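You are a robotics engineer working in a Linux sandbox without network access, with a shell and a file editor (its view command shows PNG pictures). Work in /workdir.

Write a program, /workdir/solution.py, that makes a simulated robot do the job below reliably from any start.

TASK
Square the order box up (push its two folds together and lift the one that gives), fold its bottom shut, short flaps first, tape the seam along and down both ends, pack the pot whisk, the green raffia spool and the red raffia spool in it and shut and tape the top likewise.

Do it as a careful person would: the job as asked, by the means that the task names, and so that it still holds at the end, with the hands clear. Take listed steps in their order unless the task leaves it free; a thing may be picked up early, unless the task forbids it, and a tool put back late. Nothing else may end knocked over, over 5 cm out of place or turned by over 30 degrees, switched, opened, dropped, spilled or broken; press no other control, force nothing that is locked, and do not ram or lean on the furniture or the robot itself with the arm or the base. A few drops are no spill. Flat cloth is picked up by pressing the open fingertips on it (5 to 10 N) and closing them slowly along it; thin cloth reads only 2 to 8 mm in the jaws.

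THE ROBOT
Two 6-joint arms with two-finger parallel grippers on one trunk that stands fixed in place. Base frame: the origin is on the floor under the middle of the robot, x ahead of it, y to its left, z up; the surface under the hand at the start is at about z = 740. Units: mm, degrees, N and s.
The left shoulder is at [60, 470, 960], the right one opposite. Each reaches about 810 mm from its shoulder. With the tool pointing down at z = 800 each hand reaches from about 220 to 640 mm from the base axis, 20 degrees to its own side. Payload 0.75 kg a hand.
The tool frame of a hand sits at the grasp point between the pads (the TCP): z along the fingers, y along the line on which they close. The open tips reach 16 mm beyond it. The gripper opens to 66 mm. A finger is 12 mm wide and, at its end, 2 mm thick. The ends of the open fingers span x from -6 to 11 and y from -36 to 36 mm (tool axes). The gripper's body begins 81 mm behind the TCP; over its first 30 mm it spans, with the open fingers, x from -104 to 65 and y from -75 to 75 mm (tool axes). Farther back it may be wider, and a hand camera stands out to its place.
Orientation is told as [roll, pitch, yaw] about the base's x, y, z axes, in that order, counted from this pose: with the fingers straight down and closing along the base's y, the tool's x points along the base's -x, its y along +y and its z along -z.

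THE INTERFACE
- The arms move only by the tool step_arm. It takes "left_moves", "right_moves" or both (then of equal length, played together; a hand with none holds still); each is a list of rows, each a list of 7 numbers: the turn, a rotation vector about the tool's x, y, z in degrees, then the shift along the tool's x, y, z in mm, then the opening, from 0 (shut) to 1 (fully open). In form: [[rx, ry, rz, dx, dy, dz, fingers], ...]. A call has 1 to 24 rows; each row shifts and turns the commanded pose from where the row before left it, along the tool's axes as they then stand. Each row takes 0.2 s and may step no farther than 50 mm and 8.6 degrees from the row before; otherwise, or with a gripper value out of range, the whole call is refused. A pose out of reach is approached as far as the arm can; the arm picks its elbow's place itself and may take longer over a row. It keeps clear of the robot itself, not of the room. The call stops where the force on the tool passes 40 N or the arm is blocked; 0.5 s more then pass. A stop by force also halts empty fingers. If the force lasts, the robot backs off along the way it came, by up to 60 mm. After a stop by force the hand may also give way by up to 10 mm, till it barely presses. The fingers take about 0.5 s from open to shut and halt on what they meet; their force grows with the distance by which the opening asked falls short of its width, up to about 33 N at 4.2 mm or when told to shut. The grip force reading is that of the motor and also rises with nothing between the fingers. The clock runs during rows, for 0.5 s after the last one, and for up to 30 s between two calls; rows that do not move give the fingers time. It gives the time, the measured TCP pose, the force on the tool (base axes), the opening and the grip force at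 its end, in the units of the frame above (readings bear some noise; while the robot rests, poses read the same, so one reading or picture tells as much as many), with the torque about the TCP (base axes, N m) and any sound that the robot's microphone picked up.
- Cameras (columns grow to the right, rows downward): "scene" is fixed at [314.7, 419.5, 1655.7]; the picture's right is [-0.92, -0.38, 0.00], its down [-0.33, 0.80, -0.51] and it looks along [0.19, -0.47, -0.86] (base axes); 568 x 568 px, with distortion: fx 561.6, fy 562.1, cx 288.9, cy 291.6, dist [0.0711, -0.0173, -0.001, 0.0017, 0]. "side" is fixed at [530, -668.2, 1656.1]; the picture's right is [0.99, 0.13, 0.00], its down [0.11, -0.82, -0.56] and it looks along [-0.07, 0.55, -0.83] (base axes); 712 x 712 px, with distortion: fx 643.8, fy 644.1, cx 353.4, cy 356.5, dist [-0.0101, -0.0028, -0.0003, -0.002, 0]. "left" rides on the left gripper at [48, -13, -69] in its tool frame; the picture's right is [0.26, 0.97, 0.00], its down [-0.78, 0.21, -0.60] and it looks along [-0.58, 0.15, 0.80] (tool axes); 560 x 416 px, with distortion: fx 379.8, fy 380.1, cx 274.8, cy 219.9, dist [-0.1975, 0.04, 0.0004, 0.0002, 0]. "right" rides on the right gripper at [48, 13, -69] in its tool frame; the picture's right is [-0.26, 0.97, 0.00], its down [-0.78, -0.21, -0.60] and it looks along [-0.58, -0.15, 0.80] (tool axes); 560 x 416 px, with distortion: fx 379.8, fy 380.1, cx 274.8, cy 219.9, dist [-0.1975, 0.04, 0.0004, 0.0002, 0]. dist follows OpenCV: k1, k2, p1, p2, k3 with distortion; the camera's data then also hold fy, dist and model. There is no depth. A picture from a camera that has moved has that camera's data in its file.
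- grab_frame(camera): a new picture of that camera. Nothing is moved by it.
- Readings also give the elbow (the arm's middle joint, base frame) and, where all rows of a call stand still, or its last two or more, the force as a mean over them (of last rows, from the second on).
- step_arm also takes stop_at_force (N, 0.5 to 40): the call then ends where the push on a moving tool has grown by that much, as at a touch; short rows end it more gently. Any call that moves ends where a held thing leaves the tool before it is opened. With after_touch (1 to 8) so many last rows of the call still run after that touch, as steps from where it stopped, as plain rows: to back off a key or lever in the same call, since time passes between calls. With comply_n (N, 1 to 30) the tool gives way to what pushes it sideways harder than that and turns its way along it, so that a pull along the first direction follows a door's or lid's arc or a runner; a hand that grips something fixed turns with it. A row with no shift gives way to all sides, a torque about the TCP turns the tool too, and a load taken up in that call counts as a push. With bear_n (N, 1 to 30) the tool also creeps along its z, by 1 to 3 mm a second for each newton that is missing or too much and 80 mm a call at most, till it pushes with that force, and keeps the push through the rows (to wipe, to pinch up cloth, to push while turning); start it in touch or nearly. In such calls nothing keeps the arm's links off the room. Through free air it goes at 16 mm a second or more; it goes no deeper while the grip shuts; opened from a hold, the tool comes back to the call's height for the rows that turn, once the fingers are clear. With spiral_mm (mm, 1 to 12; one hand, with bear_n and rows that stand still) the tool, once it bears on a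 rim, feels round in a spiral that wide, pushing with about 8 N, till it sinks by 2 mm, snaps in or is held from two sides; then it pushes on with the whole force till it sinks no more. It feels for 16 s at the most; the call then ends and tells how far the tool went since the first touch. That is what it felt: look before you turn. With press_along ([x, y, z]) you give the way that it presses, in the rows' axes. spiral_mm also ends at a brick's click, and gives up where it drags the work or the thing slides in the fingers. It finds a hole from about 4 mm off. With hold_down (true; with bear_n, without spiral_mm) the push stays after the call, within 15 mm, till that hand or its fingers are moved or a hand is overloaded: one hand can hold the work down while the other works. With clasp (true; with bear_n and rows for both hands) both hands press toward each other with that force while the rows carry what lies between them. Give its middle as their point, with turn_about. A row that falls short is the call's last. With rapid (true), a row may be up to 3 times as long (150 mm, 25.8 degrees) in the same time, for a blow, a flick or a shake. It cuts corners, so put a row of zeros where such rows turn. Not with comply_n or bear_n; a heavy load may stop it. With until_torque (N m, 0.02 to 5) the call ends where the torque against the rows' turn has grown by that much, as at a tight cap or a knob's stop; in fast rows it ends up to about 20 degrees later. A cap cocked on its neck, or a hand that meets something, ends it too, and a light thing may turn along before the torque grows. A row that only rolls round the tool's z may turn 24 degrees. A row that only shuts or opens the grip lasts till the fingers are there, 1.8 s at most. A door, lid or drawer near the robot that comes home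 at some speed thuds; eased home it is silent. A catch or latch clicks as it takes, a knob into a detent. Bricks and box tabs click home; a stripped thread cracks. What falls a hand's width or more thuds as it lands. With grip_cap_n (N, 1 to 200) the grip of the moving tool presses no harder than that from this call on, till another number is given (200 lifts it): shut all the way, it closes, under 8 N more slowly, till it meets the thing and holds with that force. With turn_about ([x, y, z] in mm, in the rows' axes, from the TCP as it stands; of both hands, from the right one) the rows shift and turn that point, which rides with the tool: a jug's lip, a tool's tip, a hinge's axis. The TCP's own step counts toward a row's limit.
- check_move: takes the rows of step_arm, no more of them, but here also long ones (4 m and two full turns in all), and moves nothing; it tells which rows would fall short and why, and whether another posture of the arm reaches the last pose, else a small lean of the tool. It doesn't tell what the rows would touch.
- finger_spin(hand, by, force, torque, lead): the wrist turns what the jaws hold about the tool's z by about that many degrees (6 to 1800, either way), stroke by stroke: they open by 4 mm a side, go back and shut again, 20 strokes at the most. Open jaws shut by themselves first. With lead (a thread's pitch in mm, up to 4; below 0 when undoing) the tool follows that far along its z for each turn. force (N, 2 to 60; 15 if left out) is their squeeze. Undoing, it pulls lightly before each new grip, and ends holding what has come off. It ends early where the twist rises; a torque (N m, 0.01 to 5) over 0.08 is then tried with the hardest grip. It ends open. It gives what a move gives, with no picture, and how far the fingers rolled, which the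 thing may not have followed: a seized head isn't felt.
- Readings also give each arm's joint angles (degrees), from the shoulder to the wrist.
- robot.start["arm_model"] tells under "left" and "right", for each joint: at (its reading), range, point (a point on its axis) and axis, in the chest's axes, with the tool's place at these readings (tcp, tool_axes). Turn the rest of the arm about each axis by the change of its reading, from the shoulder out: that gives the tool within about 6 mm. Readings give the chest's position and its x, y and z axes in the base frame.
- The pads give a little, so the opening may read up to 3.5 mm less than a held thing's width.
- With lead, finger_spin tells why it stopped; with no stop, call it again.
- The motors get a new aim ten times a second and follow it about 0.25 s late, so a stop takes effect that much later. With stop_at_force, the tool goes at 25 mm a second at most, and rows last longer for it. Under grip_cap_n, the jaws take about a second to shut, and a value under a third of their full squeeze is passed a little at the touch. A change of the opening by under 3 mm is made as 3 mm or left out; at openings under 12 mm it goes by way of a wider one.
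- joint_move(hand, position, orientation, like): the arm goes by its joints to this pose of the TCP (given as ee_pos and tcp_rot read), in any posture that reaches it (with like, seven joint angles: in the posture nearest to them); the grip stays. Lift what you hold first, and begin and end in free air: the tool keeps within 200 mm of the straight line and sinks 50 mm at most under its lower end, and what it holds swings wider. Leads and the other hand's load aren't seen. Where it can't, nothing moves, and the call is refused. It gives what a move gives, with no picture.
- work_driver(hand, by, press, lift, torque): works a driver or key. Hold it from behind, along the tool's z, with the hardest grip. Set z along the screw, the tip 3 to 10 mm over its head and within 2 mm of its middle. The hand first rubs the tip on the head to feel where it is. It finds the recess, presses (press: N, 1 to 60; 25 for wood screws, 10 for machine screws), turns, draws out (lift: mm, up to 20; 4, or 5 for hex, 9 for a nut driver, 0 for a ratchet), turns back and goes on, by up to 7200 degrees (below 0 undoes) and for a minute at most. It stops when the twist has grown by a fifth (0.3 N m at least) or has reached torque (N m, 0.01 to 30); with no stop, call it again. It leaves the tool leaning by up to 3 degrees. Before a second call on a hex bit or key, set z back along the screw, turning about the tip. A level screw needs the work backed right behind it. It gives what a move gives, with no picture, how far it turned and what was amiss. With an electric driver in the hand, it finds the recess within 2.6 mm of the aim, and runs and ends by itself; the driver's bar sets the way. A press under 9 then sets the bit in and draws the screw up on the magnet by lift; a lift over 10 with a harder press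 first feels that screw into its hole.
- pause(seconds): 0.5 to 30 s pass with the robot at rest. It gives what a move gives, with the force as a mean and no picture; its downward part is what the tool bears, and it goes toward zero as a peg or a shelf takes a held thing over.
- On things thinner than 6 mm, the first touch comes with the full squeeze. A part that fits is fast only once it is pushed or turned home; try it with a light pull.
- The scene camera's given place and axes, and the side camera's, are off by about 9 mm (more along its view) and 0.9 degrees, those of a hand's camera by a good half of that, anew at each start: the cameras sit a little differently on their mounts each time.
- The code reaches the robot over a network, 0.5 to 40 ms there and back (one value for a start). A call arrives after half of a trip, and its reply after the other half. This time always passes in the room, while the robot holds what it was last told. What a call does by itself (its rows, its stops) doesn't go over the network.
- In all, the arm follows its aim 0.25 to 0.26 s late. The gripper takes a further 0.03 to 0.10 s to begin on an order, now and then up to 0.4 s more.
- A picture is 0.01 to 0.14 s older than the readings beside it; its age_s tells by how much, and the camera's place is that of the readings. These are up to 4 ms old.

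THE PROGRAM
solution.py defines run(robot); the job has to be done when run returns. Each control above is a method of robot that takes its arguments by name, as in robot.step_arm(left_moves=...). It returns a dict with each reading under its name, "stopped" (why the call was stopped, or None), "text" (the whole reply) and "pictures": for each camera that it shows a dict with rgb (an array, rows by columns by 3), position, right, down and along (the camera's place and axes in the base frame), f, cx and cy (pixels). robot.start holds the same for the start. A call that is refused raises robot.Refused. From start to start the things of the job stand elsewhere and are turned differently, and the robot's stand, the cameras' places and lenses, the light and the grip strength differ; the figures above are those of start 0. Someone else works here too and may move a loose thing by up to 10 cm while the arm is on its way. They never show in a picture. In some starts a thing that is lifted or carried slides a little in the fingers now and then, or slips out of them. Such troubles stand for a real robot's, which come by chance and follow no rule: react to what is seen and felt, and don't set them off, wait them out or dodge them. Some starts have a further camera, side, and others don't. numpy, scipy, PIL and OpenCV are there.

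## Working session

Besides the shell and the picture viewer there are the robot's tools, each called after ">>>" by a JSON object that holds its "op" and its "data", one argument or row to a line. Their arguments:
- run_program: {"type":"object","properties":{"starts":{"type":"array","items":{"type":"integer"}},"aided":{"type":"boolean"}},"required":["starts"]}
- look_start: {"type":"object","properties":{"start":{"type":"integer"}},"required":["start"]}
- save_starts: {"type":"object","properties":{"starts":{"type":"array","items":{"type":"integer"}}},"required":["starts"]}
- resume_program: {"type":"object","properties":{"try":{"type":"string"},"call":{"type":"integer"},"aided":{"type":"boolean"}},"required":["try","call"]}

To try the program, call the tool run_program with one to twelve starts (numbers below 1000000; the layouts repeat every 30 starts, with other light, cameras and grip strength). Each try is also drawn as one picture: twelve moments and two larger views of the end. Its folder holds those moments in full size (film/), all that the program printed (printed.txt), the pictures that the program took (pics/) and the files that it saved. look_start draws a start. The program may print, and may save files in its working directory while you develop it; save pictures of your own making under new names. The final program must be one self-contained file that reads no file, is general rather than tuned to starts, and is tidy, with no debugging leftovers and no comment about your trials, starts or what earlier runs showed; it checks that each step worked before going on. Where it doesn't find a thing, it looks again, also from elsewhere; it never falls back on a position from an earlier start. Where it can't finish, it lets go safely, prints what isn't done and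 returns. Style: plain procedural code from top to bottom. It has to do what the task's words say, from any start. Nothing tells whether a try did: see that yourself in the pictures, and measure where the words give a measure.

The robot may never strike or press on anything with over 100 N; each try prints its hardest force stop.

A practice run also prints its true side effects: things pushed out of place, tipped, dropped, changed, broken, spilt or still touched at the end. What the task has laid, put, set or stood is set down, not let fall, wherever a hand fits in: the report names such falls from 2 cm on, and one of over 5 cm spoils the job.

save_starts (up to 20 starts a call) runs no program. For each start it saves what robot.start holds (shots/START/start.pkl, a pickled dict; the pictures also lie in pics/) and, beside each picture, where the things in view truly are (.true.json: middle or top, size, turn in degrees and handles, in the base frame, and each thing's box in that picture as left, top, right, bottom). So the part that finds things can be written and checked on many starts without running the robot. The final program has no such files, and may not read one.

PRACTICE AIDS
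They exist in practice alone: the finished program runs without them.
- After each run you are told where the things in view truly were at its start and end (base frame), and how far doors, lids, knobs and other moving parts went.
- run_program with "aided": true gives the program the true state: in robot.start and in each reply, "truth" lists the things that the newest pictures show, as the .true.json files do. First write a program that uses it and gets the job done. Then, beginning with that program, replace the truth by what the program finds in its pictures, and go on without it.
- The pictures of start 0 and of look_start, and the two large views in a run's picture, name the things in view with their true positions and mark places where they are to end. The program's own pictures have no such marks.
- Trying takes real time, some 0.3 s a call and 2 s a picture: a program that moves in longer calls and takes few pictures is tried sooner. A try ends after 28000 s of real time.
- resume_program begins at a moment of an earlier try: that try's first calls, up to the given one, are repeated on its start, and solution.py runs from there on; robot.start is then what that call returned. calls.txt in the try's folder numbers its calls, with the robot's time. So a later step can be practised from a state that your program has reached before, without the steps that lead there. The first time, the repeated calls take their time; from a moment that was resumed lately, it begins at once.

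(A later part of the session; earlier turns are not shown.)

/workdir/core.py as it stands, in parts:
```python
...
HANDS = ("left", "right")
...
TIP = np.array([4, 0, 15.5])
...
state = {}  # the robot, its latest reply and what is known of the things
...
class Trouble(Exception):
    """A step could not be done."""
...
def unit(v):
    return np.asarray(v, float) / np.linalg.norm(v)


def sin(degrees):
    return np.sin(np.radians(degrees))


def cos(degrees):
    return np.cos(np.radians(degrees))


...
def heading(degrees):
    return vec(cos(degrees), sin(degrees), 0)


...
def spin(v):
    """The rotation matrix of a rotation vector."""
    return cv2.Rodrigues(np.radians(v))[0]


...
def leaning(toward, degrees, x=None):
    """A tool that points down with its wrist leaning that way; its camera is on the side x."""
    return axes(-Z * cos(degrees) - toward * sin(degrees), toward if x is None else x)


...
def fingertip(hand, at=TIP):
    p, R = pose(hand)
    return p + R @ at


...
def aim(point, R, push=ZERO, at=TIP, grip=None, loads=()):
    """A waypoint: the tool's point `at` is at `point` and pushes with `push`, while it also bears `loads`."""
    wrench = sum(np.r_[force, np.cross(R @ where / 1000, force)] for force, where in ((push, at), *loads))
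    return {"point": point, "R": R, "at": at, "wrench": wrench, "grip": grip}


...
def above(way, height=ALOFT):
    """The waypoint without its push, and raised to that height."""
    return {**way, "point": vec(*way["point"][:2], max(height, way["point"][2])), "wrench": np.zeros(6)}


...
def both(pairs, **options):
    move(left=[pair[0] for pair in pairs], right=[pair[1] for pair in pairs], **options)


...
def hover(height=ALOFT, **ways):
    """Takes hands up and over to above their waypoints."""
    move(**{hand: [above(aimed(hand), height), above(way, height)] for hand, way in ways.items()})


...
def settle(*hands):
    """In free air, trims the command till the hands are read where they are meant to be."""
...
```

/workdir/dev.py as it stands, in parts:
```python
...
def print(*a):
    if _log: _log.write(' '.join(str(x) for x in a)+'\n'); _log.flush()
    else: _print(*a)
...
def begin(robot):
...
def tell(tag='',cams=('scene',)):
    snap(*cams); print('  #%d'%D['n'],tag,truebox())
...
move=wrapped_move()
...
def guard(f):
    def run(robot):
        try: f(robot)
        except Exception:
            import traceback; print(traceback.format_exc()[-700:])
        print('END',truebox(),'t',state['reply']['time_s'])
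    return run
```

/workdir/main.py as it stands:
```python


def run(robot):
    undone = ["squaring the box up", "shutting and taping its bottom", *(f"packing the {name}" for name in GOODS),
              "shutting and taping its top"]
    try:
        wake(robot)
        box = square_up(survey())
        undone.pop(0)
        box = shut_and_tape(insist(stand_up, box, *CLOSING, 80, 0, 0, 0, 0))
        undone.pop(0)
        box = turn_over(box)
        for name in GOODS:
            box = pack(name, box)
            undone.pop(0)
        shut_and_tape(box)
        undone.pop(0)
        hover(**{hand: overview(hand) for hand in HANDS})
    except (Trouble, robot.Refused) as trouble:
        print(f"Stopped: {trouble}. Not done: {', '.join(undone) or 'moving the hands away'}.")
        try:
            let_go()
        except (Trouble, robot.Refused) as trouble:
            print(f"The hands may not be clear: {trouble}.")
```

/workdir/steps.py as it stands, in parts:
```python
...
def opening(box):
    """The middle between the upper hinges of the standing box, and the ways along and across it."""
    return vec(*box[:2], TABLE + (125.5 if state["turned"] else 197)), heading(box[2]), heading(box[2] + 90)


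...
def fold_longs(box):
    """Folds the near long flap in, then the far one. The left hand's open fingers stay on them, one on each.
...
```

```bash
cd /workdir; cat see.py
```

```text
# ---------------------------------------------------------------- seeing

DARK, PLAIN, CARD, RED, GREEN = range(5)
CORNERS = np.array([[i, j, k] for i in (0, 1) for j in (0, 1) for k in (0, 1)])
MARGIN = 70
FINGER = ((14.7, (0.1, 9.7), (32.3, 33.7)), (-39.2, (-17.4, 21.6), (36.7, 54.3)))  # at two z: from and to in x and y


def look(camera):
    """A new picture without its distortion, with its pixels sorted by colour and the outlines of coloured things."""
    picture = call("grab_frame", camera=camera)["pictures"][camera]
    view = {"camera": camera, "place": picture["position"],
            "axes": np.column_stack([picture["right"], picture["down"], picture["along"]])}
    if camera in HANDS:
        p, R, q = reading(camera)
        sag = 0.38 * (np.cross(Z, R[:, 2]) @ jacobian(camera, q)[3:]) * [0, 0, 0, 1, 1, 0]
        view.update(place=R.T @ (view["place"] - p), axes=R.T @ view["axes"], q=q + sag)
    lens = np.array([[picture["f"], 0, picture["cx"]], [0, picture.get("fy", picture["f"]), picture["cy"]], [0, 0, 1]])
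    view["lens"] = lens + MARGIN * np.outer(X + Y, Z)
    size = [length + 2 * MARGIN for length in picture["rgb"].shape[1::-1]]
    maps = cv2.initUndistortRectifyMap(lens, vec(*picture.get("dist", [0] * 5)), None, view["lens"], size, cv2.CV_32FC1)
    rgb = cv2.remap(cv2.GaussianBlur(np.float32(picture["rgb"]), (0, 0), 0.9), *maps, cv2.INTER_LINEAR)
    red, green, blue = np.log(rgb + 4).transpose(2, 0, 1)
    warmth, yellow = red - green + 0.08 * green, green - blue + 0.1 * green  # the same in light and shade
    if camera not in state["table"]:
        x, y, _ = on_level(view, np.indices(size[::-1])[::-1].T, TABLE).T
        zone = (abs(x - 450) < 150) & (abs(y + 100) < 450)
        zone &= (green > np.percentile(green[zone], 96) - 0.2) & (rgb.max(axis=2) < 252)
        state["table"][camera] = [np.median(shade[zone]) for shade in (warmth, yellow, green)]
    warmth, yellow, light = (shade - table for shade, table in zip((warmth, yellow, green), state["table"][camera]))
    lit = rgb.max(axis=2) > 0.13 * np.exp(state["table"][camera][2])
    colours = np.select([~lit, warmth > yellow + 0.3, (warmth < -0.15) & (yellow > 0.2), warmth > 0.07, light > -1.1],
                        [DARK, RED, GREEN, CARD, PLAIN], DARK)
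    arms = np.zeros(colours.shape, np.uint8)
    for _, polygon in silhouettes(view, [part for hand in HANDS if hand != camera for part in arm_parts(hand)]):
        cv2.fillConvexPoly(arms, np.int32(polygon), 1)
    colours[(arms > 0) & (colours == PLAIN)] = DARK
    coloured = ndimage.binary_dilation(cv2.medianBlur(np.uint8(colours > PLAIN), 5))
    clear = ~ndimage.binary_dilation(ndimage.binary_opening(colours == DARK, np.ones((4, 4))), iterations=4)
    return {**view, "colours": np.uint8(colours), "light": light, "shades": np.dstack([warmth, yellow, light]),
            "outline": border(coloured, clear)}


def border(mask, clear):
    """The points on the mask's edge: column, row, the way out, and whether clear of dark things that may hide more."""
    down, right = np.gradient(cv2.GaussianBlur(np.float32(~mask), (0, 0), 2))
    more, edges = np.dstack([right, down, clear]), [np.diff(mask, axis=axis) for axis in (0, 1)]
    return np.vstack([np.hstack([np.argwhere(edge)[:, ::-1] + np.eye(2)[1 - axis] / 2, np.delete(more, 0, axis)[edge]])
                      for axis, edge in enumerate(edges)])


def own_fingers(views):
    """A view in the tool's frame of the open fingers: they are what stays dark in a hand's pictures."""
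    view = {key: value for key, value in views[0].items() if key != "q"}
    column, row = np.int32(view["lens"][:2, 2])
    bright = ndimage.label(np.sort([each["light"] for each in views], axis=0)[-2] > -0.75)[0]
    middle = np.zeros(bright.shape, bool)
    middle[row - 140:row + 140, column - 230:column + 230] = True
    finger = np.array([[x, y, z] for z, xs, ys in FINGER for x in xs for y in ys])
    outline = border(~ndimage.binary_fill_holes(bright == bright[row, column]), middle)
    return {**view, "outline": outline[outline[:, 4] > 0], "parts": [(DARK, finger), (DARK, finger * [1, -1, 1])]}


def standpoint(view):
    """The camera's place and axes when it took the picture."""
    error = errors[view["camera"]]
    p, R = forward(view["camera"], view["q"] + error[6:]) if "q" in view else (ZERO, np.eye(3))
    return p + R @ (view["place"] + error[:3]), R @ view["axes"] @ spin(error[3:6])


def on_level(view, pixels, height):
    """Where the rays through these pixels meet a level plane."""
    eye, R = standpoint(view)
    rays = np.insert(np.asarray(pixels, float), 2, 1, axis=-1) @ (R @ np.linalg.inv(view["lens"])).T
    return eye + rays * (height - eye[2]) / np.minimum(rays[..., 2:], -1e-3)


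def silhouettes(view, parts):
    """The colour and the polygon in the picture of each convex part, the farthest first."""
    eye, R = standpoint(view)
    out = []
    for colour, points in sorted(view.get("parts", parts), key=lambda part: -np.linalg.norm(part[1].mean(axis=0) - eye)):
        seen = (points - eye) @ R @ view["lens"].T
        pixels = seen[:, :2] / np.maximum(seen[:, 2:], 15)
        out.append((colour, pixels[cv2.convexHull(np.float32(pixels), returnPoints=False)[:, 0]]))
    return out


def outside(view, parts, outline):
    """How far each point of an outline lies outside the parts' silhouette (below 0 within), and the way out there."""
    distance, out = np.full(len(outline), 1e3), np.zeros((len(outline), 2))
    for _, polygon in silhouettes(view, parts):
        sides = np.roll(polygon, -1, axis=0) - polygon
        normals = sides[:, ::-1] * [1, -1] / (np.hypot(*sides.T)[:, None] + 1e-9)
        beyond = outline[:, :2] @ normals.T - (polygon * normals).sum(axis=1)
        nearer = beyond.max(axis=1) < distance
        distance[nearer], out[nearer] = beyond[nearer].max(axis=1), normals[beyond[nearer].argmax(axis=1)]
    return distance, out


def along_silhouette(view, parts, limit):
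    """Some of the outline's points that are near the silhouette and face its way."""
    distance, out = outside(view, parts, view["outline"])
    facing = view["outline"][:, 2:4]
    points = view["outline"][(abs(distance) < limit) & ((facing * out).sum(axis=1) > 0.6 * np.hypot(*facing.T))]
    return points[::len(points) // 300 + 1]


def match(views, parts):
    """Up to 1: how well the parts' colours are seen where they would be, and none just beside them."""
    score = area = 0
    for view in views:
        seen = view["colours"][::2, ::2]
        drawn = np.zeros(seen.shape, np.uint8)
        for colour, polygon in silhouettes(view, parts):
            cv2.fillConvexPoly(drawn, np.int32(polygon * 8), colour, shift=4)
        score -= np.count_nonzero((cv2.dilate(drawn, np.ones((9, 9))) > 0) & (cv2.dilate(drawn, None) == 0) & (seen > PLAIN))
        seen, drawn = seen[drawn > 0], drawn[drawn > 0]
        weight = np.where(drawn == CARD, 1, 2)
        score += weight @ ((seen == drawn) * 1.0 - (seen == PLAIN) - 0.3 * ((seen > PLAIN) & (seen != drawn)))
        area += weight @ np.where(seen == DARK, 0.25, 1)
    return score / (area + 20)


def fit(views, shape, guess, spread, reach=(30, 10, 4)):
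    """The numbers, within about `spread` of the guess, with which shape(*numbers) has the outlines seen."""
    change = np.zeros(len(guess))
    for limit in reach:
        parts = shape(*(guess + change * spread))
        near = [along_silhouette(view, parts, limit * 1.5) for view in views]

        def misses(change):
            parts = shape(*(guess + change * spread))
            miss = np.concatenate([outside(view, parts, points)[0] for view, points in zip(views, near)]) / (limit / 3)
            miss = np.where(np.vstack(near)[:, 4], miss, np.maximum(miss, 0))
            return np.r_[np.sign(miss) * np.sqrt(np.log1p(miss ** 2)) * 0.3, change]
        change = least_squares(misses, change, max_nfev=12, xtol=1e-4, ftol=1e-3).x
    return guess + change * spread


def best(views, shape, guesses, spread):
    """The match and the numbers of the best fit from the likeliest guesses."""
    likeliest = sorted(guesses, key=lambda guess: -match(views, shape(*guess)))[:2]
    fits = [fit(views, shape, vec(*guess), vec(*spread[:len(guess)])) for guess in likeliest]
    return max([(match(views, shape(*numbers)), numbers) for numbers in fits], key=lambda pair: pair[0])


def climb(views, shape, guess, strides):
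    """The match and the place that strides in x, y and yaw lead to from a guess, as long as the match grows."""
    top = match(views, shape(*guess)), vec(*guess)
    for stride in strides:
        for _ in range(5):
            turn = top[1][2] if len(guess) == 3 else 0
            moves = (spin(Z * turn) * [1, 1, 0.5]).T[:len(guess), :len(guess)] * stride
            tries = [(match(views, shape(*place)), place) for place in top[1] + np.vstack([moves, -moves])]
            if max(score for score, _ in tries) <= top[0]:
                break
            top = max(tries, key=lambda pair: pair[0])
    return top


def block(corner, *edges):
    return corner + CORNERS @ np.array(edges)


def cylinder(start, end, radius, end_radius=None):
    ring = np.array([heading(angle) for angle in range(0, 360, 18)]) @ axes(end - start, vec(0.3, 0.1, 0.9)).T
    return np.vstack([start + ring * radius, end + ring * (end_radius or radius)])


def arm_parts(hand):
    q, (p, R) = joints(hand), pose(hand)
    elbow = SHOULDER[hand] + spin(Z * MIRROR[hand] * q[0]) @ spin(Y * q[1]) @ vec(60, 0, 300)
    wrist = p - R[:, 2] * WRIST
    links = [cylinder(end + unit(end - start) * 35, start, 52) for start, end in ((SHOULDER[hand], elbow), (elbow, wrist), (p, wrist))]
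    head = [block(vec(-25, -77, -105), X * 50, Y * 154, Z * 40), block(vec(-115, -33, -155), X * 115, Y * 66, Z * 55)]
    return [(DARK, points) for points in links + [p + points @ R.T for points in head]]


def box_parts(middle, u, w, corner, near=(0, 0, 0, 0), far=(0, 0, 0, 0)):
    """The box with its long walls along u. The left, right, front and back flaps on the side w are `near`."""
    n = np.cross(w, u)
    across = u * cos(corner) + n * sin(corner)
    walls, flaps = [], []
    for index, side in enumerate((-1, 1, -1, 1)):
        centre, along, out, width, height, flap, length = (
            (middle + side * u * 137.5, across, side * np.cross(across, w), 75, 57, 69, 74) if index < 2 else
            (middle + side * across * 75, u, side * n, 138, 61, 134, 75.5))
        walls.append(block(centre - along * width - w * height, along * 2 * width, w * 2 * height, out * 3.5))
        for end, angle in ((w, near[index]), (-w, far[index])):
            flaps.append(block(centre + end * height - along * flap, along * 2 * flap,
                               (end * cos(angle) - out * sin(angle)) * length, (out * cos(angle) + end * sin(angle)) * 3.5))
    return [(CARD, points) for points in (np.vstack(walls), *flaps)]


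def lying_box(x, y, yaw, corner=1.6):
    u = heading(yaw)
    return box_parts(vec(x, y, TABLE + 3.5 + 75 * sin(corner)), u, np.cross(u, Z), corner, far=[90 * state["taped"]] * 4)


def standing_box(x, y, yaw, corner, *flaps):
    """The box on its open top flaps, or on its shut bottom once it is turned over."""
    middle, lower = (vec(x, y, TABLE + 64.5), [90] * 4) if state["turned"] else (vec(x, y, TABLE + 136), [0] * 4)
    return box_parts(middle, heading(yaw), Z, corner, flaps, lower)


def any_box(*numbers):
    return standing_box(*numbers) if len(numbers) > 4 else lying_box(*numbers)


def spool(colour, x, y, yaw=None):
    """A raffia spool that stands, or lies with its axis that way."""
    axis = Z if yaw is None else heading(yaw)
    middle = vec(x, y, TABLE + (28 if yaw is None else 26))
    return [(shade, cylinder(middle + axis * start, middle + axis * end, radius))
            for shade, start, end, radius in ((CARD, -28, -25, 26), (colour, -25, 25, 23.5), (CARD, 25, 28, 26))]


def whisk(x, y, yaw):
    """The pot whisk, with its bound end that way."""
    middle, axis = vec(x, y, TABLE + 24), heading(yaw)
    return [(colour, cylinder(middle + axis * start, middle + axis * end, *radii)) for colour, start, end, *radii in
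            ((CARD, -123, 62, 23, 19), (RED, 62, 76, 23), (GREEN, 76, 105, 22), (CARD, 105, 123, 18))]


def gun_parts(origin, R):
    """The tape gun. Its x points to the nose and its z along the roll's axis."""
    parts = ((CARD, cylinder(vec(35, 5, -24), vec(35, 5, 24), 54)), (RED, cylinder(vec(35, 5, 24), vec(35, 5, 26), 36)),
             (RED, block(vec(-153, -28, -15), X * 125, Y * 21.6, Z * 30)),
             (CARD, block(vec(146, -56, -24), vec(-69, 95, 0), vec(-1, -1, 0), Z * 48)))
    return [(colour, origin + points @ R.T) for colour, points in parts]


def lying_gun(x, y, yaw):
    return gun_parts(vec(x, y, TABLE + 29), spin(Z * yaw))


# Each loose thing's shape, a colour that gives it away, and where that colour lies on it.
THINGS = {"pot whisk": (whisk, GREEN, X * 90),
          "green raffia spool": (lambda *place: spool(GREEN, *place), GREEN, ZERO),
          "red raffia spool": (lambda *place: spool(RED, *place), RED, ZERO),
          "tape gun": (lying_gun, RED, X * 35)}
GOODS = list(THINGS)[:3]


def handler(name):
    return "left" if name in GOODS else "right"


def recognise(views, name):
    """The match and the place of a thing on the table."""
    shape, colour, mark = THINGS[name]
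    patches = []
    for view in views:
        _, _, sizes, middles = cv2.connectedComponentsWithStats(np.uint8(view["colours"] == colour))
        patches += list(on_level(view, middles[1:][sizes[1:, 4] > 25], TABLE + 35))
    found = [(0, None)]
    for patch in patches:
        if 150 < patch[0] < 750 and -250 < patch[1] * -MIRROR[handler(name)] < 850:
            guesses = [(*(patch - spin(Z * yaw) @ mark)[:2], yaw) for yaw in range(0, 360, 12 if mark.any() else 45)]
            guesses += [] if mark.any() else [patch[:2] + (dx, dy) for dx in (-15, 0, 15) for dy in (-15, 0, 15)]
            found.append(climb(views, shape, max(guesses, key=lambda guess: match(views, shape(*guess))), (10, 5, 2)))
    return max(found, key=lambda pair: pair[0])


def calibrate(views, box):
    """Finds the flat box and, from how it looks from many sides, the errors of the cameras and the joints."""
    def shape(x, y, yaw, *rest):
        errors["left"], errors["right"], errors["scene"] = np.split(vec(*rest), (12, 24))
        return lying_box(x, y, yaw)
    own = [4, 3, 6, 0.35, 0.35, 0.35, 1, 0.7, 0.7, 2.5, 1.7, 2.5]
    spread = vec(50, 50, 10, *own, *own, 9, 9, 9, 1, 1, 1)
    fingers_seen = [own_fingers([view for view in views if view["camera"] == hand]) for hand in HANDS]
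    numbers = fit(views + fingers_seen, shape, np.r_[box, np.zeros(30)], spread, (45, 15, 6, 3))
    shape(*numbers)
    return numbers[:3]


def gaze(hand, eye, target, roll=0):
    """A waypoint that puts the hand's camera at `eye` and has it look at `target`."""
    along = unit(target - eye)
    R = spin(along * roll) @ axes(along, -Z) @ axes(vec(-0.58, -0.15 * MIRROR[hand], 0.8), X).T
    return aim(eye, R, at=vec(48, 13 * MIRROR[hand], -69), grip=1)


def viewpoint(hand, target, back, aside, height, roll):
    """A view of the target from that far back toward the hand's shoulder and that far to the side."""
    out = (target - SHOULDER[hand])[:2]
    radius = np.clip(np.linalg.norm(out) - back, 260, 500)
    eye = SHOULDER[hand] + heading(bearing(out) + np.degrees(aside * MIRROR[hand] / radius)) * radius
    return gaze(hand, vec(*eye[:2], height), target, roll * MIRROR[hand])


def overview(hand, attempt=0):
    """A view of the hand's side of the table; each attempt has another."""
    back, aside = ((220, 0), (280, 170), (200, -170))[attempt % 3]
    y = (170 if hand == "left" else -480) + (0, 180, -180)[attempt // 3]
    return viewpoint(hand, vec(450, y, TABLE), back, aside, 1150, 0)


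def survey():
    """Finds the flat box, and on it the errors of the cameras and the joints."""
    for attempt in range(3):
        hover(**{hand: overview(hand, attempt) for hand in HANDS})
        views, close = [look(camera) for camera in ("scene", *HANDS)], []
        guesses = [(x, y, yaw) for x in range(300, 660, 40) for y in range(-460, 80, 40) for yaw in range(-126, -50, 12)]
        _, box = best(views, lying_box, guesses, (50, 50, 10))
        for hand in HANDS:
            for view in ((300, 0, 1100, 0), (150, -200, 1130, -50), (80, 0, 1140, 80), (150, 200, 1130, 50)):
                move(**{hand: viewpoint(hand, vec(*box[:2], TABLE), *view)})
                close.append(look(hand))
                views += [look("scene")] if view[1] else []
            move(**{hand: overview(hand)})
        known = {hand: errors[hand][6:].copy() for hand in HANDS}
        box = calibrate(views + close, box)
        for hand in HANDS:
            arm[hand]["q"] = arm[hand]["q"] + errors[hand][6:] - known[hand]
        if min(match([view], lying_box(*box)) for view in close) > 0.75:
            return np.r_[box, 0]
    raise Trouble("the flat box is not to be seen")


def seek(*names, attempts=9):
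    """Looks over the table for these things, all of one hand's side, and notes their places. Returns the missing."""
    hand, missing, views = handler(names[0]), list(names), []
    for attempt in range(attempts):
        hover(**{hand: overview(hand, attempt)})
        views = views[-1:] + [look(hand)]
        for name in missing[:]:
            score, place = recognise(views, name)
            if score > (0.45 if attempt else 0.6):
                state["places"][name] = place
                missing.remove(name)
        if not missing:
            break
    return missing


def find_box(*guesses, free=HANDS):
    """Looks at the box, which should be about as in one of the guesses, and most likely as in the first.

    A guess holds the box's x, y and yaw, the angle of its corner and, if it stands, those of its upper flaps."""
    target, shut = any_box(*guesses[0])[0][1].mean(axis=0), vec(*guesses[0][4:]) > 80
    spread = (30, 30, 10, 2 if state["taped"] or shut.any() else 12, *[2 if shut.all() else 20] * 4)
    for back, aside, enough in ((330, 0, 0.78), (270, 170, 0.72), (270, -170, 0.66)):
        hover(**{hand: viewpoint(hand, target, back, aside, 1150, 0) for hand in free})
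        views = [look(camera) for camera in ("scene", *free)]
        for span in ([0], range(-3, 4)):
            shifts = [vec(x * 35, y * 35, yaw * 10) for x in span for y in span for yaw in span]
            score, box = best(views, any_box, [(*(guess[:3] + shift), *guess[3:]) for guess in guesses for shift in shifts], spread)
            if score > enough:
                return box
    raise Trouble("the box does not look as it should")
```

```bash
cd /workdir; cat dev.py; sed -n '/^def fold_longs/,/^# ------/p' runs/083_start1/solution.py
```

```text
# ---- dev only
import os, pickle, glob, sys, time
np.set_printoptions(precision=0, suppress=True, linewidth=200, formatter={'float':lambda x:'%.0f'%x})
_log=open('log.txt','w') if 'runs' in os.getcwd() else None
_print=print
def print(*a):
    if _log: _log.write(' '.join(str(x) for x in a)+'\n'); _log.flush()
    else: _print(*a)
TR={}; D={'n':0}; TRACE={}; SPLIT=set()
_call=call
def note(r):
    for t in r.get('truth') or []: TR[t['name'].replace('order box ','')]=t
def callers():
    f=sys._getframe(2); out=[]
    while f and f.f_code.co_name not in('stages','run'): out.append((f.f_code.co_name,f.f_lineno)); f=f.f_back
    return [o for o in out if o[0] not in('call','play','move','both','hover','rise','<listcomp>','<dictcomp>','<lambda>','look','snap','tell','wrapped','<genexpr>')]
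def call(control,**kw):
    r=_call(control,**kw); D['n']+=1; note(r)
    odd=[l for l in r['text'].split('\n') if not any(l.startswith(k) for k in('time_s','left_','right_','chest')) and 'joints allow' not in l and 'stops so far' not in l and l.strip()]
    odd=[l for l in odd if l!='heard: rip' or not TRACE]
    if odd and control!='grab_frame': print('   #%d'%D['n'],'%s:%d'%(callers()+[('',0)])[0],' | '.join(odd).replace('(the readings are from after the stop)','').replace('the commanded pose is now the measured one','').replace('approached as far as the arm can','')[:150])
    if control=='grab_frame':
        os.makedirs('data',exist_ok=True); c=r['pictures'][kw['camera']]
        pickle.dump({'cam':c,'truth':dict(TR),'read':{h:reading(h) for h in HANDS},'errors':dict(errors),'tag':'/'.join(n for n,_ in callers()[:2]),'name':kw['camera'],'state':{k:v for k,v in state.items() if k not in('robot','reply')}},open('data/%03d_%s.pkl'%(D['n'],kw['camera']),'wb'))
    return r
def snap(*cams):
    return [call('grab_frame',camera=c)['pictures'][c] for c in cams if c in state['robot'].start['pictures'] or c!='side']
def mark(tag):
    r=state['reply']; os.makedirs('state',exist_ok=True); D['tag']=tag
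    pickle.dump({'key':r['right_ee_pos']+r['left_ee_pos'],'arm':arm,'D':D,'TR':TR,'errors':errors,'state':{k:v for k,v in state.items() if k not in('robot','reply')}},open('state/%.1f.pkl'%r['time_s'],'wb'))
    print('== MARK',tag,'call',D['n'],'t',r['time_s'])
def begin(robot):
    if robot.start['time_s']==0: note(robot.start); wake(robot); return None
    t=robot.start['time_s']; key=np.array(robot.start['right_ee_pos']+robot.start['left_ee_pos']); top=None; st=os.getcwd().split('start')[-1].split('_')[0]
    for f in sorted(glob.glob('/workdir/runs/*/state/*.pkl')):
        d=abs(float(os.path.basename(f)[:-4])-t)
        if d<12:
            s=pickle.load(open(f,'rb')); e=np.abs(np.array(s['key'])-key).max()+d/3
            if 'errors' in s and e<16 and (top is None or e<=top[0]): top=(e,f,s)
    if not top: print('NO STATE'); raise SystemExit
    s=top[2]; arm.update(s['arm']); errors.update(s['errors']); state.update(s['state'],robot=robot,reply=robot.start); state.setdefault('taped',state['turned']); state['box']=np.r_[state['box'],0] if len(state['box'])==3 else state['box']; D.update(s['D']); TR.update(s['TR']); note(robot.start)
    print('resumed',top[1][14:],D['tag'],'%.1f'%top[0]); return D['tag']
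def errs(*hs):
    return ' | '.join('%s e%s F%s w%.0f q%s'%(h[0],pose(h)[0]-forward(h,arm[h]['q'])[0],np.array(state['reply'][h+'_force']),gap(h),joints(h)) for h in hs or HANDS)
def tbox():
    b=TR['order box']; c=np.array(b['centre']); u=heading(b['yaw']); w=unit(np.array(TR['front bottom flap']['pivot'])-c); w=unit(w-u*(w@u)); n=np.cross(w,u); th=TR['left wall']['now']
    return c+75*(u*cos(th)+n*sin(th))+n*1.75,u,w,th
def truebox():
    if not all(k in TR for k in('order box','front bottom flap','left wall')): return ''
    f=lambda n:'%d'%TR[n]['now'] if n in TR else '?'; C,u,w,th=tbox()
    return 'T%s yaw %.0f wz %.0f th %.0f bot %s top %s'%(C,bearing(u),w[2]*100,th,*[' '.join(f(n+' %s flap'%e) for n in('left','right','front','back')) for e in('bottom','top')])
def tell(tag='',cams=('scene',)):
    snap(*cams); print('  #%d'%D['n'],tag,truebox())
from scipy.spatial import cKDTree
def _g(x,y,z): return np.array([[a,b,15.5-c] for a in np.linspace(*x,max(2,int((x[1]-x[0])/10))) for b in np.linspace(*y,max(2,int((y[1]-y[0])/10))) for c in np.linspace(*z,max(2,int((z[1]-z[0])/10)))])
def hand_points(h,q,grip):
    p,R=forward(h,q); w=33*grip
    P=[_g((-22,22),(-75,75),(97,118)),_g((45,65),(MIRROR[h]*13-12,MIRROR[h]*13+12),(85,115)),_g((-104,-55),(-31,31),(118,158)),_g((-35,35),(-30,30),(97,230))]
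    P+=[np.array([[x,s*(w+y),15.5-t] for t in range(0,97,8) for x in(-1-min(t,54)*.3*0,10+min(t,54)*.22,-min(t,54)*.3) for y in(0,1.4+min(t,60)*.38)]) for s in(-1,1)]
    wr=p-R[:,2]*WRIST; Rs=spin(Z*MIRROR[h]*q[0])@spin(Y*q[1]); el=SHOULDER[h]+Rs@vec(60,0,300)
    return np.vstack([p+np.vstack(P)@R.T]+[wr+(el-wr)*t+d*25 for t in np.linspace(0,1,20) for d in(X,-X,Y,-Y,Z,-Z)])
_play=play
def play(plan,**o):
    n=len(next(iter(plan.values()))); top=(1e3,0)
    for i in sorted({*range(0,n,3),n-1}):
        P=[hand_points(h,*[(plan[h][i] if h in plan else arm[h]).get(k,arm[h][k]) for k in('q','grip')]) for h in HANDS]
        d,j=cKDTree(P[0]).query(P[1],distance_upper_bound=60); k=d.argmin()
        if d[k]<top[0]: top=(d[k],i,P[1][k])
    if top[0]<22: print('   CLOSE %.0f row %d/%d'%(top[0],top[1],n),top[2],'%s:%d'%(callers()+[('',0)])[0])
    return _play(plan,**o)
def wrapped_move(_move=move):
    def wrapped(step=30,turn=7,**ways):
        c=callers(); ways={h:w if isinstance(w,list) else [w] for h,w in ways.items()}; n=max(map(len,ways.values()))
        if c and c[0][0] in SPLIT and n>1 and sys._getframe(1).f_code.co_name!='hover':
            for i in range(n): wrapped(step,turn,**{h:w[min(i,len(w)-1)] for h,w in ways.items()})
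            return
        _move(step,turn,**ways)
        if c and c[0][0] in TRACE and not D.get('busy'):
            D['busy']=1; t=TRACE[c[0][0]]; print(' %s:%d'%c[0],errs(*ways)) if t is not gunrep else 0
            if callable(t): t()
            elif t: tell('',t)
            D['busy']=0
    return wrapped
move=wrapped_move()
def logged(f,say):
    def wrapped(*a,**k):
        r=f(*a,**k); t=say(r,*a)
        if t: print('#%d'%D['n'],f.__name__,t)
        return r
    return wrapped
def _best(r,*a): D['score']=r[0]
best=logged(best,_best)
find_box=logged(find_box,lambda r,*a:'%s %.2f %s'%(r,D['score'],truebox()))
calibrate=logged(calibrate,lambda r,views,*a:'%s min %.2f %s L%s R%s'%(r,min(match([v],lying_box(*r)) for v in views[-8:]),truebox()[:26],errors['left'][6:]*10,errors['right'][6:]*10))
def _miss(name,p):
    t=TR.get(name.replace('tape gun','red tape gun'))
    return '' if t is None or p is None else 'err %s'%(p[:2]-t['centre'][:2])
recognise=logged(recognise,lambda r,v,n:'%s %.2f %s %s'%(n[:5],r[0],r[1],_miss(n,r[1])) if r[0]<0.5 or D.get('all') or (n.replace('tape gun','red tape gun') in TR and np.abs(r[1][:2]-TR[n.replace('tape gun','red tape gun')]['centre'][:2]).max()>11) else '')
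reach_for=logged(reach_for,lambda r,n:'%s %.2f %s %s'%(n[:5],D['score'],state['places'][n],_miss(n,state['places'][n])))
def stages(robot,table,stop=None):
    tag=begin(robot); names=[n for n,_ in table]
    for n,f in table[names.index(tag)+1 if tag in names else 1 if tag else 0:]:
        try: r=f(state.get('box'))
        except Trouble as e: print('TROUBLE',n,e); return
        except Exception:
            import traceback; print(traceback.format_exc()[-900:]); return
        if r is not None: state['box']=r
        mark(n)
        if n==stop: break
def truegun():
    g=TR.get('red tape gun')
    if not g: return None
    c=np.array(g['centre']); h=np.array(g['handles'][0]); p,R0=pose('right')
    def res(x):
        R=spin(x)
        return np.r_[(c+R@vec(-93.4,-17,0)-h),(np.degrees(np.arccos(R[2,2]))-g['tilt']),0.1*(R[:,1]+R0[:,1])*57,wrap(bearing(R[:,0])-g['yaw'])*np.hypot(R[0,0],R[1,0])]
    return c,spin(least_squares(res,rotvec(R0@spin(Y*-50)@np.diag([1.,-1,-1]))).x)
def gunrep(tag='',cams=('scene',)):
    TR.pop('red tape gun',0); snap(*cams); t=truegun(); heard=' '.join(sorted({h[:12]+'x%d'%state['heard'].count(h) for h in state['heard']}))
    if not t: print('  #%d'%D['n'],tag,'no gun',truebox(),heard); return None,50
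    c,Rg=t; p,R0=pose('right'); C,u,w,th=tbox(); d=c+Rg@ROLLER-C-Z*63; rel=-rotvec(R0.T@Rg@np.diag([1.,-1,-1])); d=vec(d@u,d@np.cross(Z,u),d[2])
    wy=arm['right']['ahead'][-1]; B=spin(Z*bearing(u)); e=(fingertip('right',wy['at'])-wy['point'])@B; pl=(wy['point']-vec(*state['box'][:2],C[2]+63))@B
    print('  #%d'%D['n'],tag,'plan',pl,'e',e,'true',d,'uns',d-pl-e,'rel',rel[1:],'c',vec(Rg[:,2]@u,Rg[2,2])*57,'w%.0f'%gap('right'),truebox()[1:].replace('wz 100 ','') if D.get('tb')!=truebox() else '',heard); D['tb']=truebox(); state['heard'].clear()
    return d,rel[1]

roller_offset=logged(roller_offset,lambda r,*a:str(r and np.array(r)))
tape_shades=logged(tape_shades,lambda r,*a:'min %.2f med %.2f nan %d%s'%(np.nanmin(r),np.nanmedian(r),np.isnan(r).sum(),' %s'%(r*100) if np.nanmin(r)<.3 else ''))
_find=find_box
def find_box(*g,**k):
    r=_find(*g,**k); state['box']=r; c=callers(); f=sys._getframe(1)
    mark(f.f_locals['action'].__name__ if f.f_code.co_name=='insist' else f.f_code.co_name); return r
def resume(robot,at):
    """the job from a step on"""
    begin(robot); box=state['box']; state.setdefault('home',None)
    T=[('square',square_up),('up',lambda b:insist(stand_up,b,*CLOSING,80,0,0,0,0)),('shut',shut_and_tape),('turn',turn_over)]+[(n[:3],lambda b,n=n:pack(n,b)) for n in GOODS]+[('top',shut_and_tape)]
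    N=[n for n,_ in T]
    for n,f in T[N.index(at[0]):N.index(at[-1])+1]: box=f(box)
def guard(f):
    def run(robot):
        try: f(robot)
        except Exception:
            import traceback; print(traceback.format_exc()[-700:])
        print('END',truebox(),'t',state['reply']['time_s'])
    return run
def fold_longs(box):
    """Folds the near long flap in, then the far one. The left hand's open fingers stay on them, one on each.

    The left hand first backs the far flap near its hinge; then the right hand's lower finger backs the near wall."""
    middle, u, v = opening(box)
    tools = leaning(heading(box[2] + 150), 33), leaning(unit(u * 0.4 - v), 46, -u)

    def tips(*fingertips):
        return [aim(middle - u * (46 + 4 * side) + side * v * across + Z * high, R, -side * v * inward - Z * down, TIP + Y * 33, 1)
                for side, R, (across, high, inward, down) in zip((1, -1), tools, fingertips)]

    def outside_flaps(off, inward):
        near, far = np.minimum(box[6:], 0)
        return tips((78 + off - 72 * sin(far), 35 + far / 6, inward, 0), (78 + off * 1.5 - 58 * sin(near), 58 * cos(near), inward, 0))
    start = outside_flaps(19, 0)
    hover(left=start[0], right=start[1])
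    both([start], step=20)
    settle(*HANDS)
    both([outside_flaps(0, 4)] + [tips((78, 35, near[2], 0), near) for near in
                                  ((70, 57, 8, 1), (55, 54, 8, 3), (35, 43, 6, 6), (30, 22, 4, 9), (30, 3, 2, 14))], step=8)
    both([tips(far, (30, 3, far[2] / 2, 14)) for far in
          ((85, 54, 0, 0), (78, 54, 8, 0), (55, 50, 9, 4), (37, 39, 7, 7), (29, 20, 3, 11), (29, 4, 0, 18))], step=8)
    away = tips((29, 4, 0, 18), (85, 60, 0, 0))[1]
    move(right=[away, above(away)])
    if abs(fingertip("left", start[0]["at"])[2] - middle[2] - 3) > 12:
        raise Trouble("the left hand does not rest on level flaps")


# ---------------------------------------------------------------- taping
```

```bash
cd /workdir; cp steps.py old/steps_086.py; python3 - <<'E'
import re
s=open('steps.py').read()
a=s.index('def fold_longs'); b=s.index('# ---------------------------------------------------------------- taping')
new='''def fold_longs(box):
    """Folds the near long flap in, then the far one. The left hand's open fingers stay on them, one on each.

    The left hand first backs the far flap near its hinge; then the right hand's lower finger backs the near wall.
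    The left arm is soft this way, so its push is set by how far it lags or leads."""
    middle, u, v = opening(box)
    tools = leaning(heading(box[2] + 150), 33), leaning(unit(u * 0.4 - v), 46, -u)
    lever, push = (1, 4.5) if state["worked"] else (1.26, 7.5)  # creases that have been folded before are softer

    def tips(far, near, inward=0):
        return [aim(middle - u * (46 + 4 * side) + side * v * across + Z * high * lever, R, -side * v * inward - Z * down, TIP + Y * 33, 1)
                for side, R, (across, high, down) in zip((1, -1), tools, (far, near))]
    near, far = np.minimum(box[6:], (0, 20))
    start = tips((100 - 72 * sin(far), min(29, 40 + far / 4), 0), (103 - 72 * sin(near), 44 * cos(near), 0))
    hover(left=start[0], right=start[1])
    both([start], step=20)
    settle(*HANDS)
    state["worked"] = True
    back, hold = (79, 29, 0), (30, 3, 14)
    for far, near, share in ((back, (79, 45, 0), 0.6), (back, (69, 45, 1), 1), (back, (54, 42, 3), 1), (back, (35, 33, 6), 0.8),
                             (back, (30, 17, 10), 0.55), (back, hold, 0.25), ((88, 44, 0), hold, 0), ((74, 44, 1), hold, 1), ((56, 41, 4), hold, 1),
                             ((38, 30, 8), hold, 0.8), ((30, 15, 12), hold, 0.3), ((29, 3, 18), hold, 0)):
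        ways = tips(far, near, push * share)
        both([ways], step=8)
        misses = [fingertip(hand, way["at"]) - way["point"] for hand, way in zip(HANDS, ways)]
        print('     ', far, near, 'push %.1f'%(push*share), [m @ spin(Z*box[2]) for m in misses]) if TRACE else 0
        push = np.clip(push + 0.1 * share * (misses[0] @ v), 2, 10.5)
    away = tips(far, (85, 55, 0))[1]
    move(right=[away, above(away)])
    if np.linalg.norm(np.array(misses) * (0.5, 0.5, 1), axis=1).max() > 12:
        raise Trouble("the hands do not rest on level flaps")


'''
open('steps.py','w').write(s[:a]+new+s[b:])
E
cat > e1.py <<'E'
def go(r):
    begin(r); box=state['box']; state['worked']=state['turned']; TRACE['fold_longs']=lambda: tell('',('scene',))
    print(box); fold_longs(box); tell('end',('scene','left'))
run=guard(go)
E
./mk see.py steps.py main.py dev.py e1.py; cat L M
```

```text
#!/usr/bin/env python3
# L [width] [run] [grep]: log of a run; marks get the call number of calls.txt
import sys,glob,re
w=int(sys.argv[1]) if len(sys.argv)>1 else 170; r=sys.argv[2] if len(sys.argv)>2 else '-'
ds=sorted(glob.glob('/workdir/runs/*/')); ds=[ds[-1]] if r=='-' else [d for d in ds if d.split('/')[-2].startswith(r)] if '-' not in r else [d for d in ds if int(r.split('-')[0])<=int(d.split('/')[-2][:3])<=int(r.split('-')[1] or 999)]
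for d in ds:
    print(d.split('/')[-2]); C=[]; out=['']
    try:
        for l in open(d+'calls.txt'):
            m=re.match(r'\s*(\d+)\D+?([\d.]+) s',l) or re.match(r'\s*(\d+)\s+([\d.]+)',l)
            if m: C.append((int(m[1]),float(m[2])))
    except OSError: pass
    for l in open(d+'log.txt'):
        m=re.match(r'== MARK (\S+) call (\d+) t ([\d.]+)',l)
        if m and C: out[-1]='%s@%d %s'%(m[1],max(c[0] for c in C if c[1]<float(m[3])+.35),out[-1].replace('find_box ','').replace('wz 100 ','').replace('yaw ','')); continue
        out.append(l.rstrip())
    for l in out:
        if len(sys.argv)<4 or re.search(sys.argv[3],l): print(l[:w])
#!/bin/bash
# short log
cd /workdir; ./L 400 ${2:--} | grep -v 'heard: rip' | sed 's/yaw //; s/ q\[[^]]*\]//g; s/wz -\?100 //; s/ bot \(89\|90\) \(89\|90\) 90 90//; s/ top -\?[012] -\?[012] -\?[012] -\?[012]$//; s/the force on the tool passed its limit at//; s/  */ /g; s/stopped in row/STOP/' | awk '/^ ?#[0-9]+ T\[/{printf "%s", $0; next} {printf "\n%s", $0} END{print ""}' | cut -c1-${1:-170}
```

>>> {"op": "resume_program", "data": {
  "try": "086_start2",
  "call": 177,
  "aided": true
}}

```text
start 2: the program ran to its end; ended at 336 s after 34 calls; force stops 1, the hardest at 40 N; side effects: order box back bottom is still touched; order box front bottom is still touched; picture: runs/087_start2/film.png
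truly, at the start (base frame, mm): order box middle [439.0, -192.0, 742.0], turned -98.0 degrees; pot whisk middle [381.0, 177.0, 764.0], turned -168.0 degrees; order box inside top [385.0, -185.0, 818.0], turned -98.0 degrees; green raffia spool middle [577.0, 145.0, 768.0], turned 142.0 degrees; red raffia spool middle [285.0, 51.0, 768.0], turned 89.0 degrees; order box back wall middle [418.0, -341.0, 751.0], turned to 178.0 degrees (shut 90.0, open 0.0); order box back bottom flap middle [320.0, -327.0, 751.0], turned to 0.0 degrees (shut 90.0, open 0.0); order box back top flap middle [516.0, -355.0, 751.0], turned to 0.0 degrees (shut 90.0, open 0.0); order box right wall middle [409.0, -403.0, 744.0], turned to 2.0 degrees (shut 90.0, open 0.0); order box right bottom flap middle [315.0, -390.0, 744.0], turned to -0.0 degrees (shut 90.0, open 0.0); order box right top flap middle [504.0, -416.0, 744.0], turned to -0.0 degrees (shut 90.0, open 0.0); order box front bottom flap middle [341.0, -179.0, 742.0], turned to 0.0 degrees (shut 90.0, open 0.0); order box front top flap middle [537.0, -206.0, 742.0], turned to 0.0 degrees (shut 90.0, open 0.0); order box left wall middle [448.0, -130.0, 748.0], turned to 2.0 degrees (shut 90.0, open 0.0); order box left bottom flap middle [354.0, -117.0, 748.0], turned to 0.0 degrees (shut 90.0, open 0.0); order box left top flap middle [542.0, -144.0, 748.0], turned to 0.0 degrees (shut 90.0, open 0.0)
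truly, at the end (base frame, mm): order box middle [327.0, -200.0, 876.0], turned -47.0 degrees; pot whisk middle [454.0, 176.0, 765.0], turned -89.0 degrees; order box inside top [383.0, -148.0, 931.0], turned -47.0 degrees; green raffia spool middle [579.0, 256.0, 768.0], turned 142.0 degrees; red raffia spool middle [453.0, 254.0, 768.0], turned 89.0 degrees; order box left bottom flap middle [315.0, -76.0, 928.0], turned to 97.2 degrees (shut 90.0, open 0.0); order box back bottom flap middle [414.0, -125.0, 937.0], turned to 90.5 degrees (shut 90.0, open 0.0); order box front bottom flap middle [355.0, -174.0, 937.0], turned to 90.6 degrees (shut 90.0, open 0.0); order box left wall middle [290.0, -47.0, 876.0], turned to 88.3 degrees (shut 90.0, open 0.0); order box back wall middle [442.0, -99.0, 876.0], turned to 91.7 degrees (shut 90.0, open 0.0); order box right bottom flap middle [454.0, -223.0, 930.0], turned to 94.3 degrees (shut 90.0, open 0.0); order box left top flap middle [290.0, -47.0, 781.0], turned to 0.0 degrees (shut 90.0, open 0.0); order box back top flap middle [443.0, -98.0, 778.0], turned to -1.5 degrees (shut 90.0, open 0.0); order box front top flap middle [329.0, -198.0, 778.0], turned to 5.5 degrees (shut 90.0, open 0.0); order box right wall middle [479.0, -252.0, 876.0], turned to 88.3 degrees (shut 90.0, open 0.0); order box right top flap middle [479.0, -252.0, 781.0], turned to 0.0 degrees (shut 90.0, open 0.0)
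truly, parts that move: order box back wall turns from 90 (shut) to 0 (open) degrees: 178 at the start, 45 to 178 on the way, 91.7 at the end; order box back bottom flap turns from 90 (shut) to 0 (open) degrees: 0 at the start, -13.4 to 90.5 on the way, 90.5 at the end; order box back top flap turns from 90 (shut) to 0 (open) degrees: 0 at the start, -1.5 to 2.2 on the way, -1.5 at the end; order box right wall turns from 90 (shut) to 0 (open) degrees: 2 at the start, 2 to 135 on the way, 88.3 at the end; order box right bottom flap turns from 90 (shut) to 0 (open) degrees: -0 at the start, -11.3 to 158 on the way, 94.3 at the end; order box right top flap turns from 90 (shut) to 0 (open) degrees: -0 at the start, -0 to -0 on the way, 0 at the end; order box front bottom flap turns from 90 (shut) to 0 (open) degrees: 0 at the start, 0 to 90.6 on the way, 90.6 at the end; order box front top flap turns from 90 (shut) to 0 (open) degrees: 0 at the start, -0.3 to 5.5 on the way, 5.5 at the end
```

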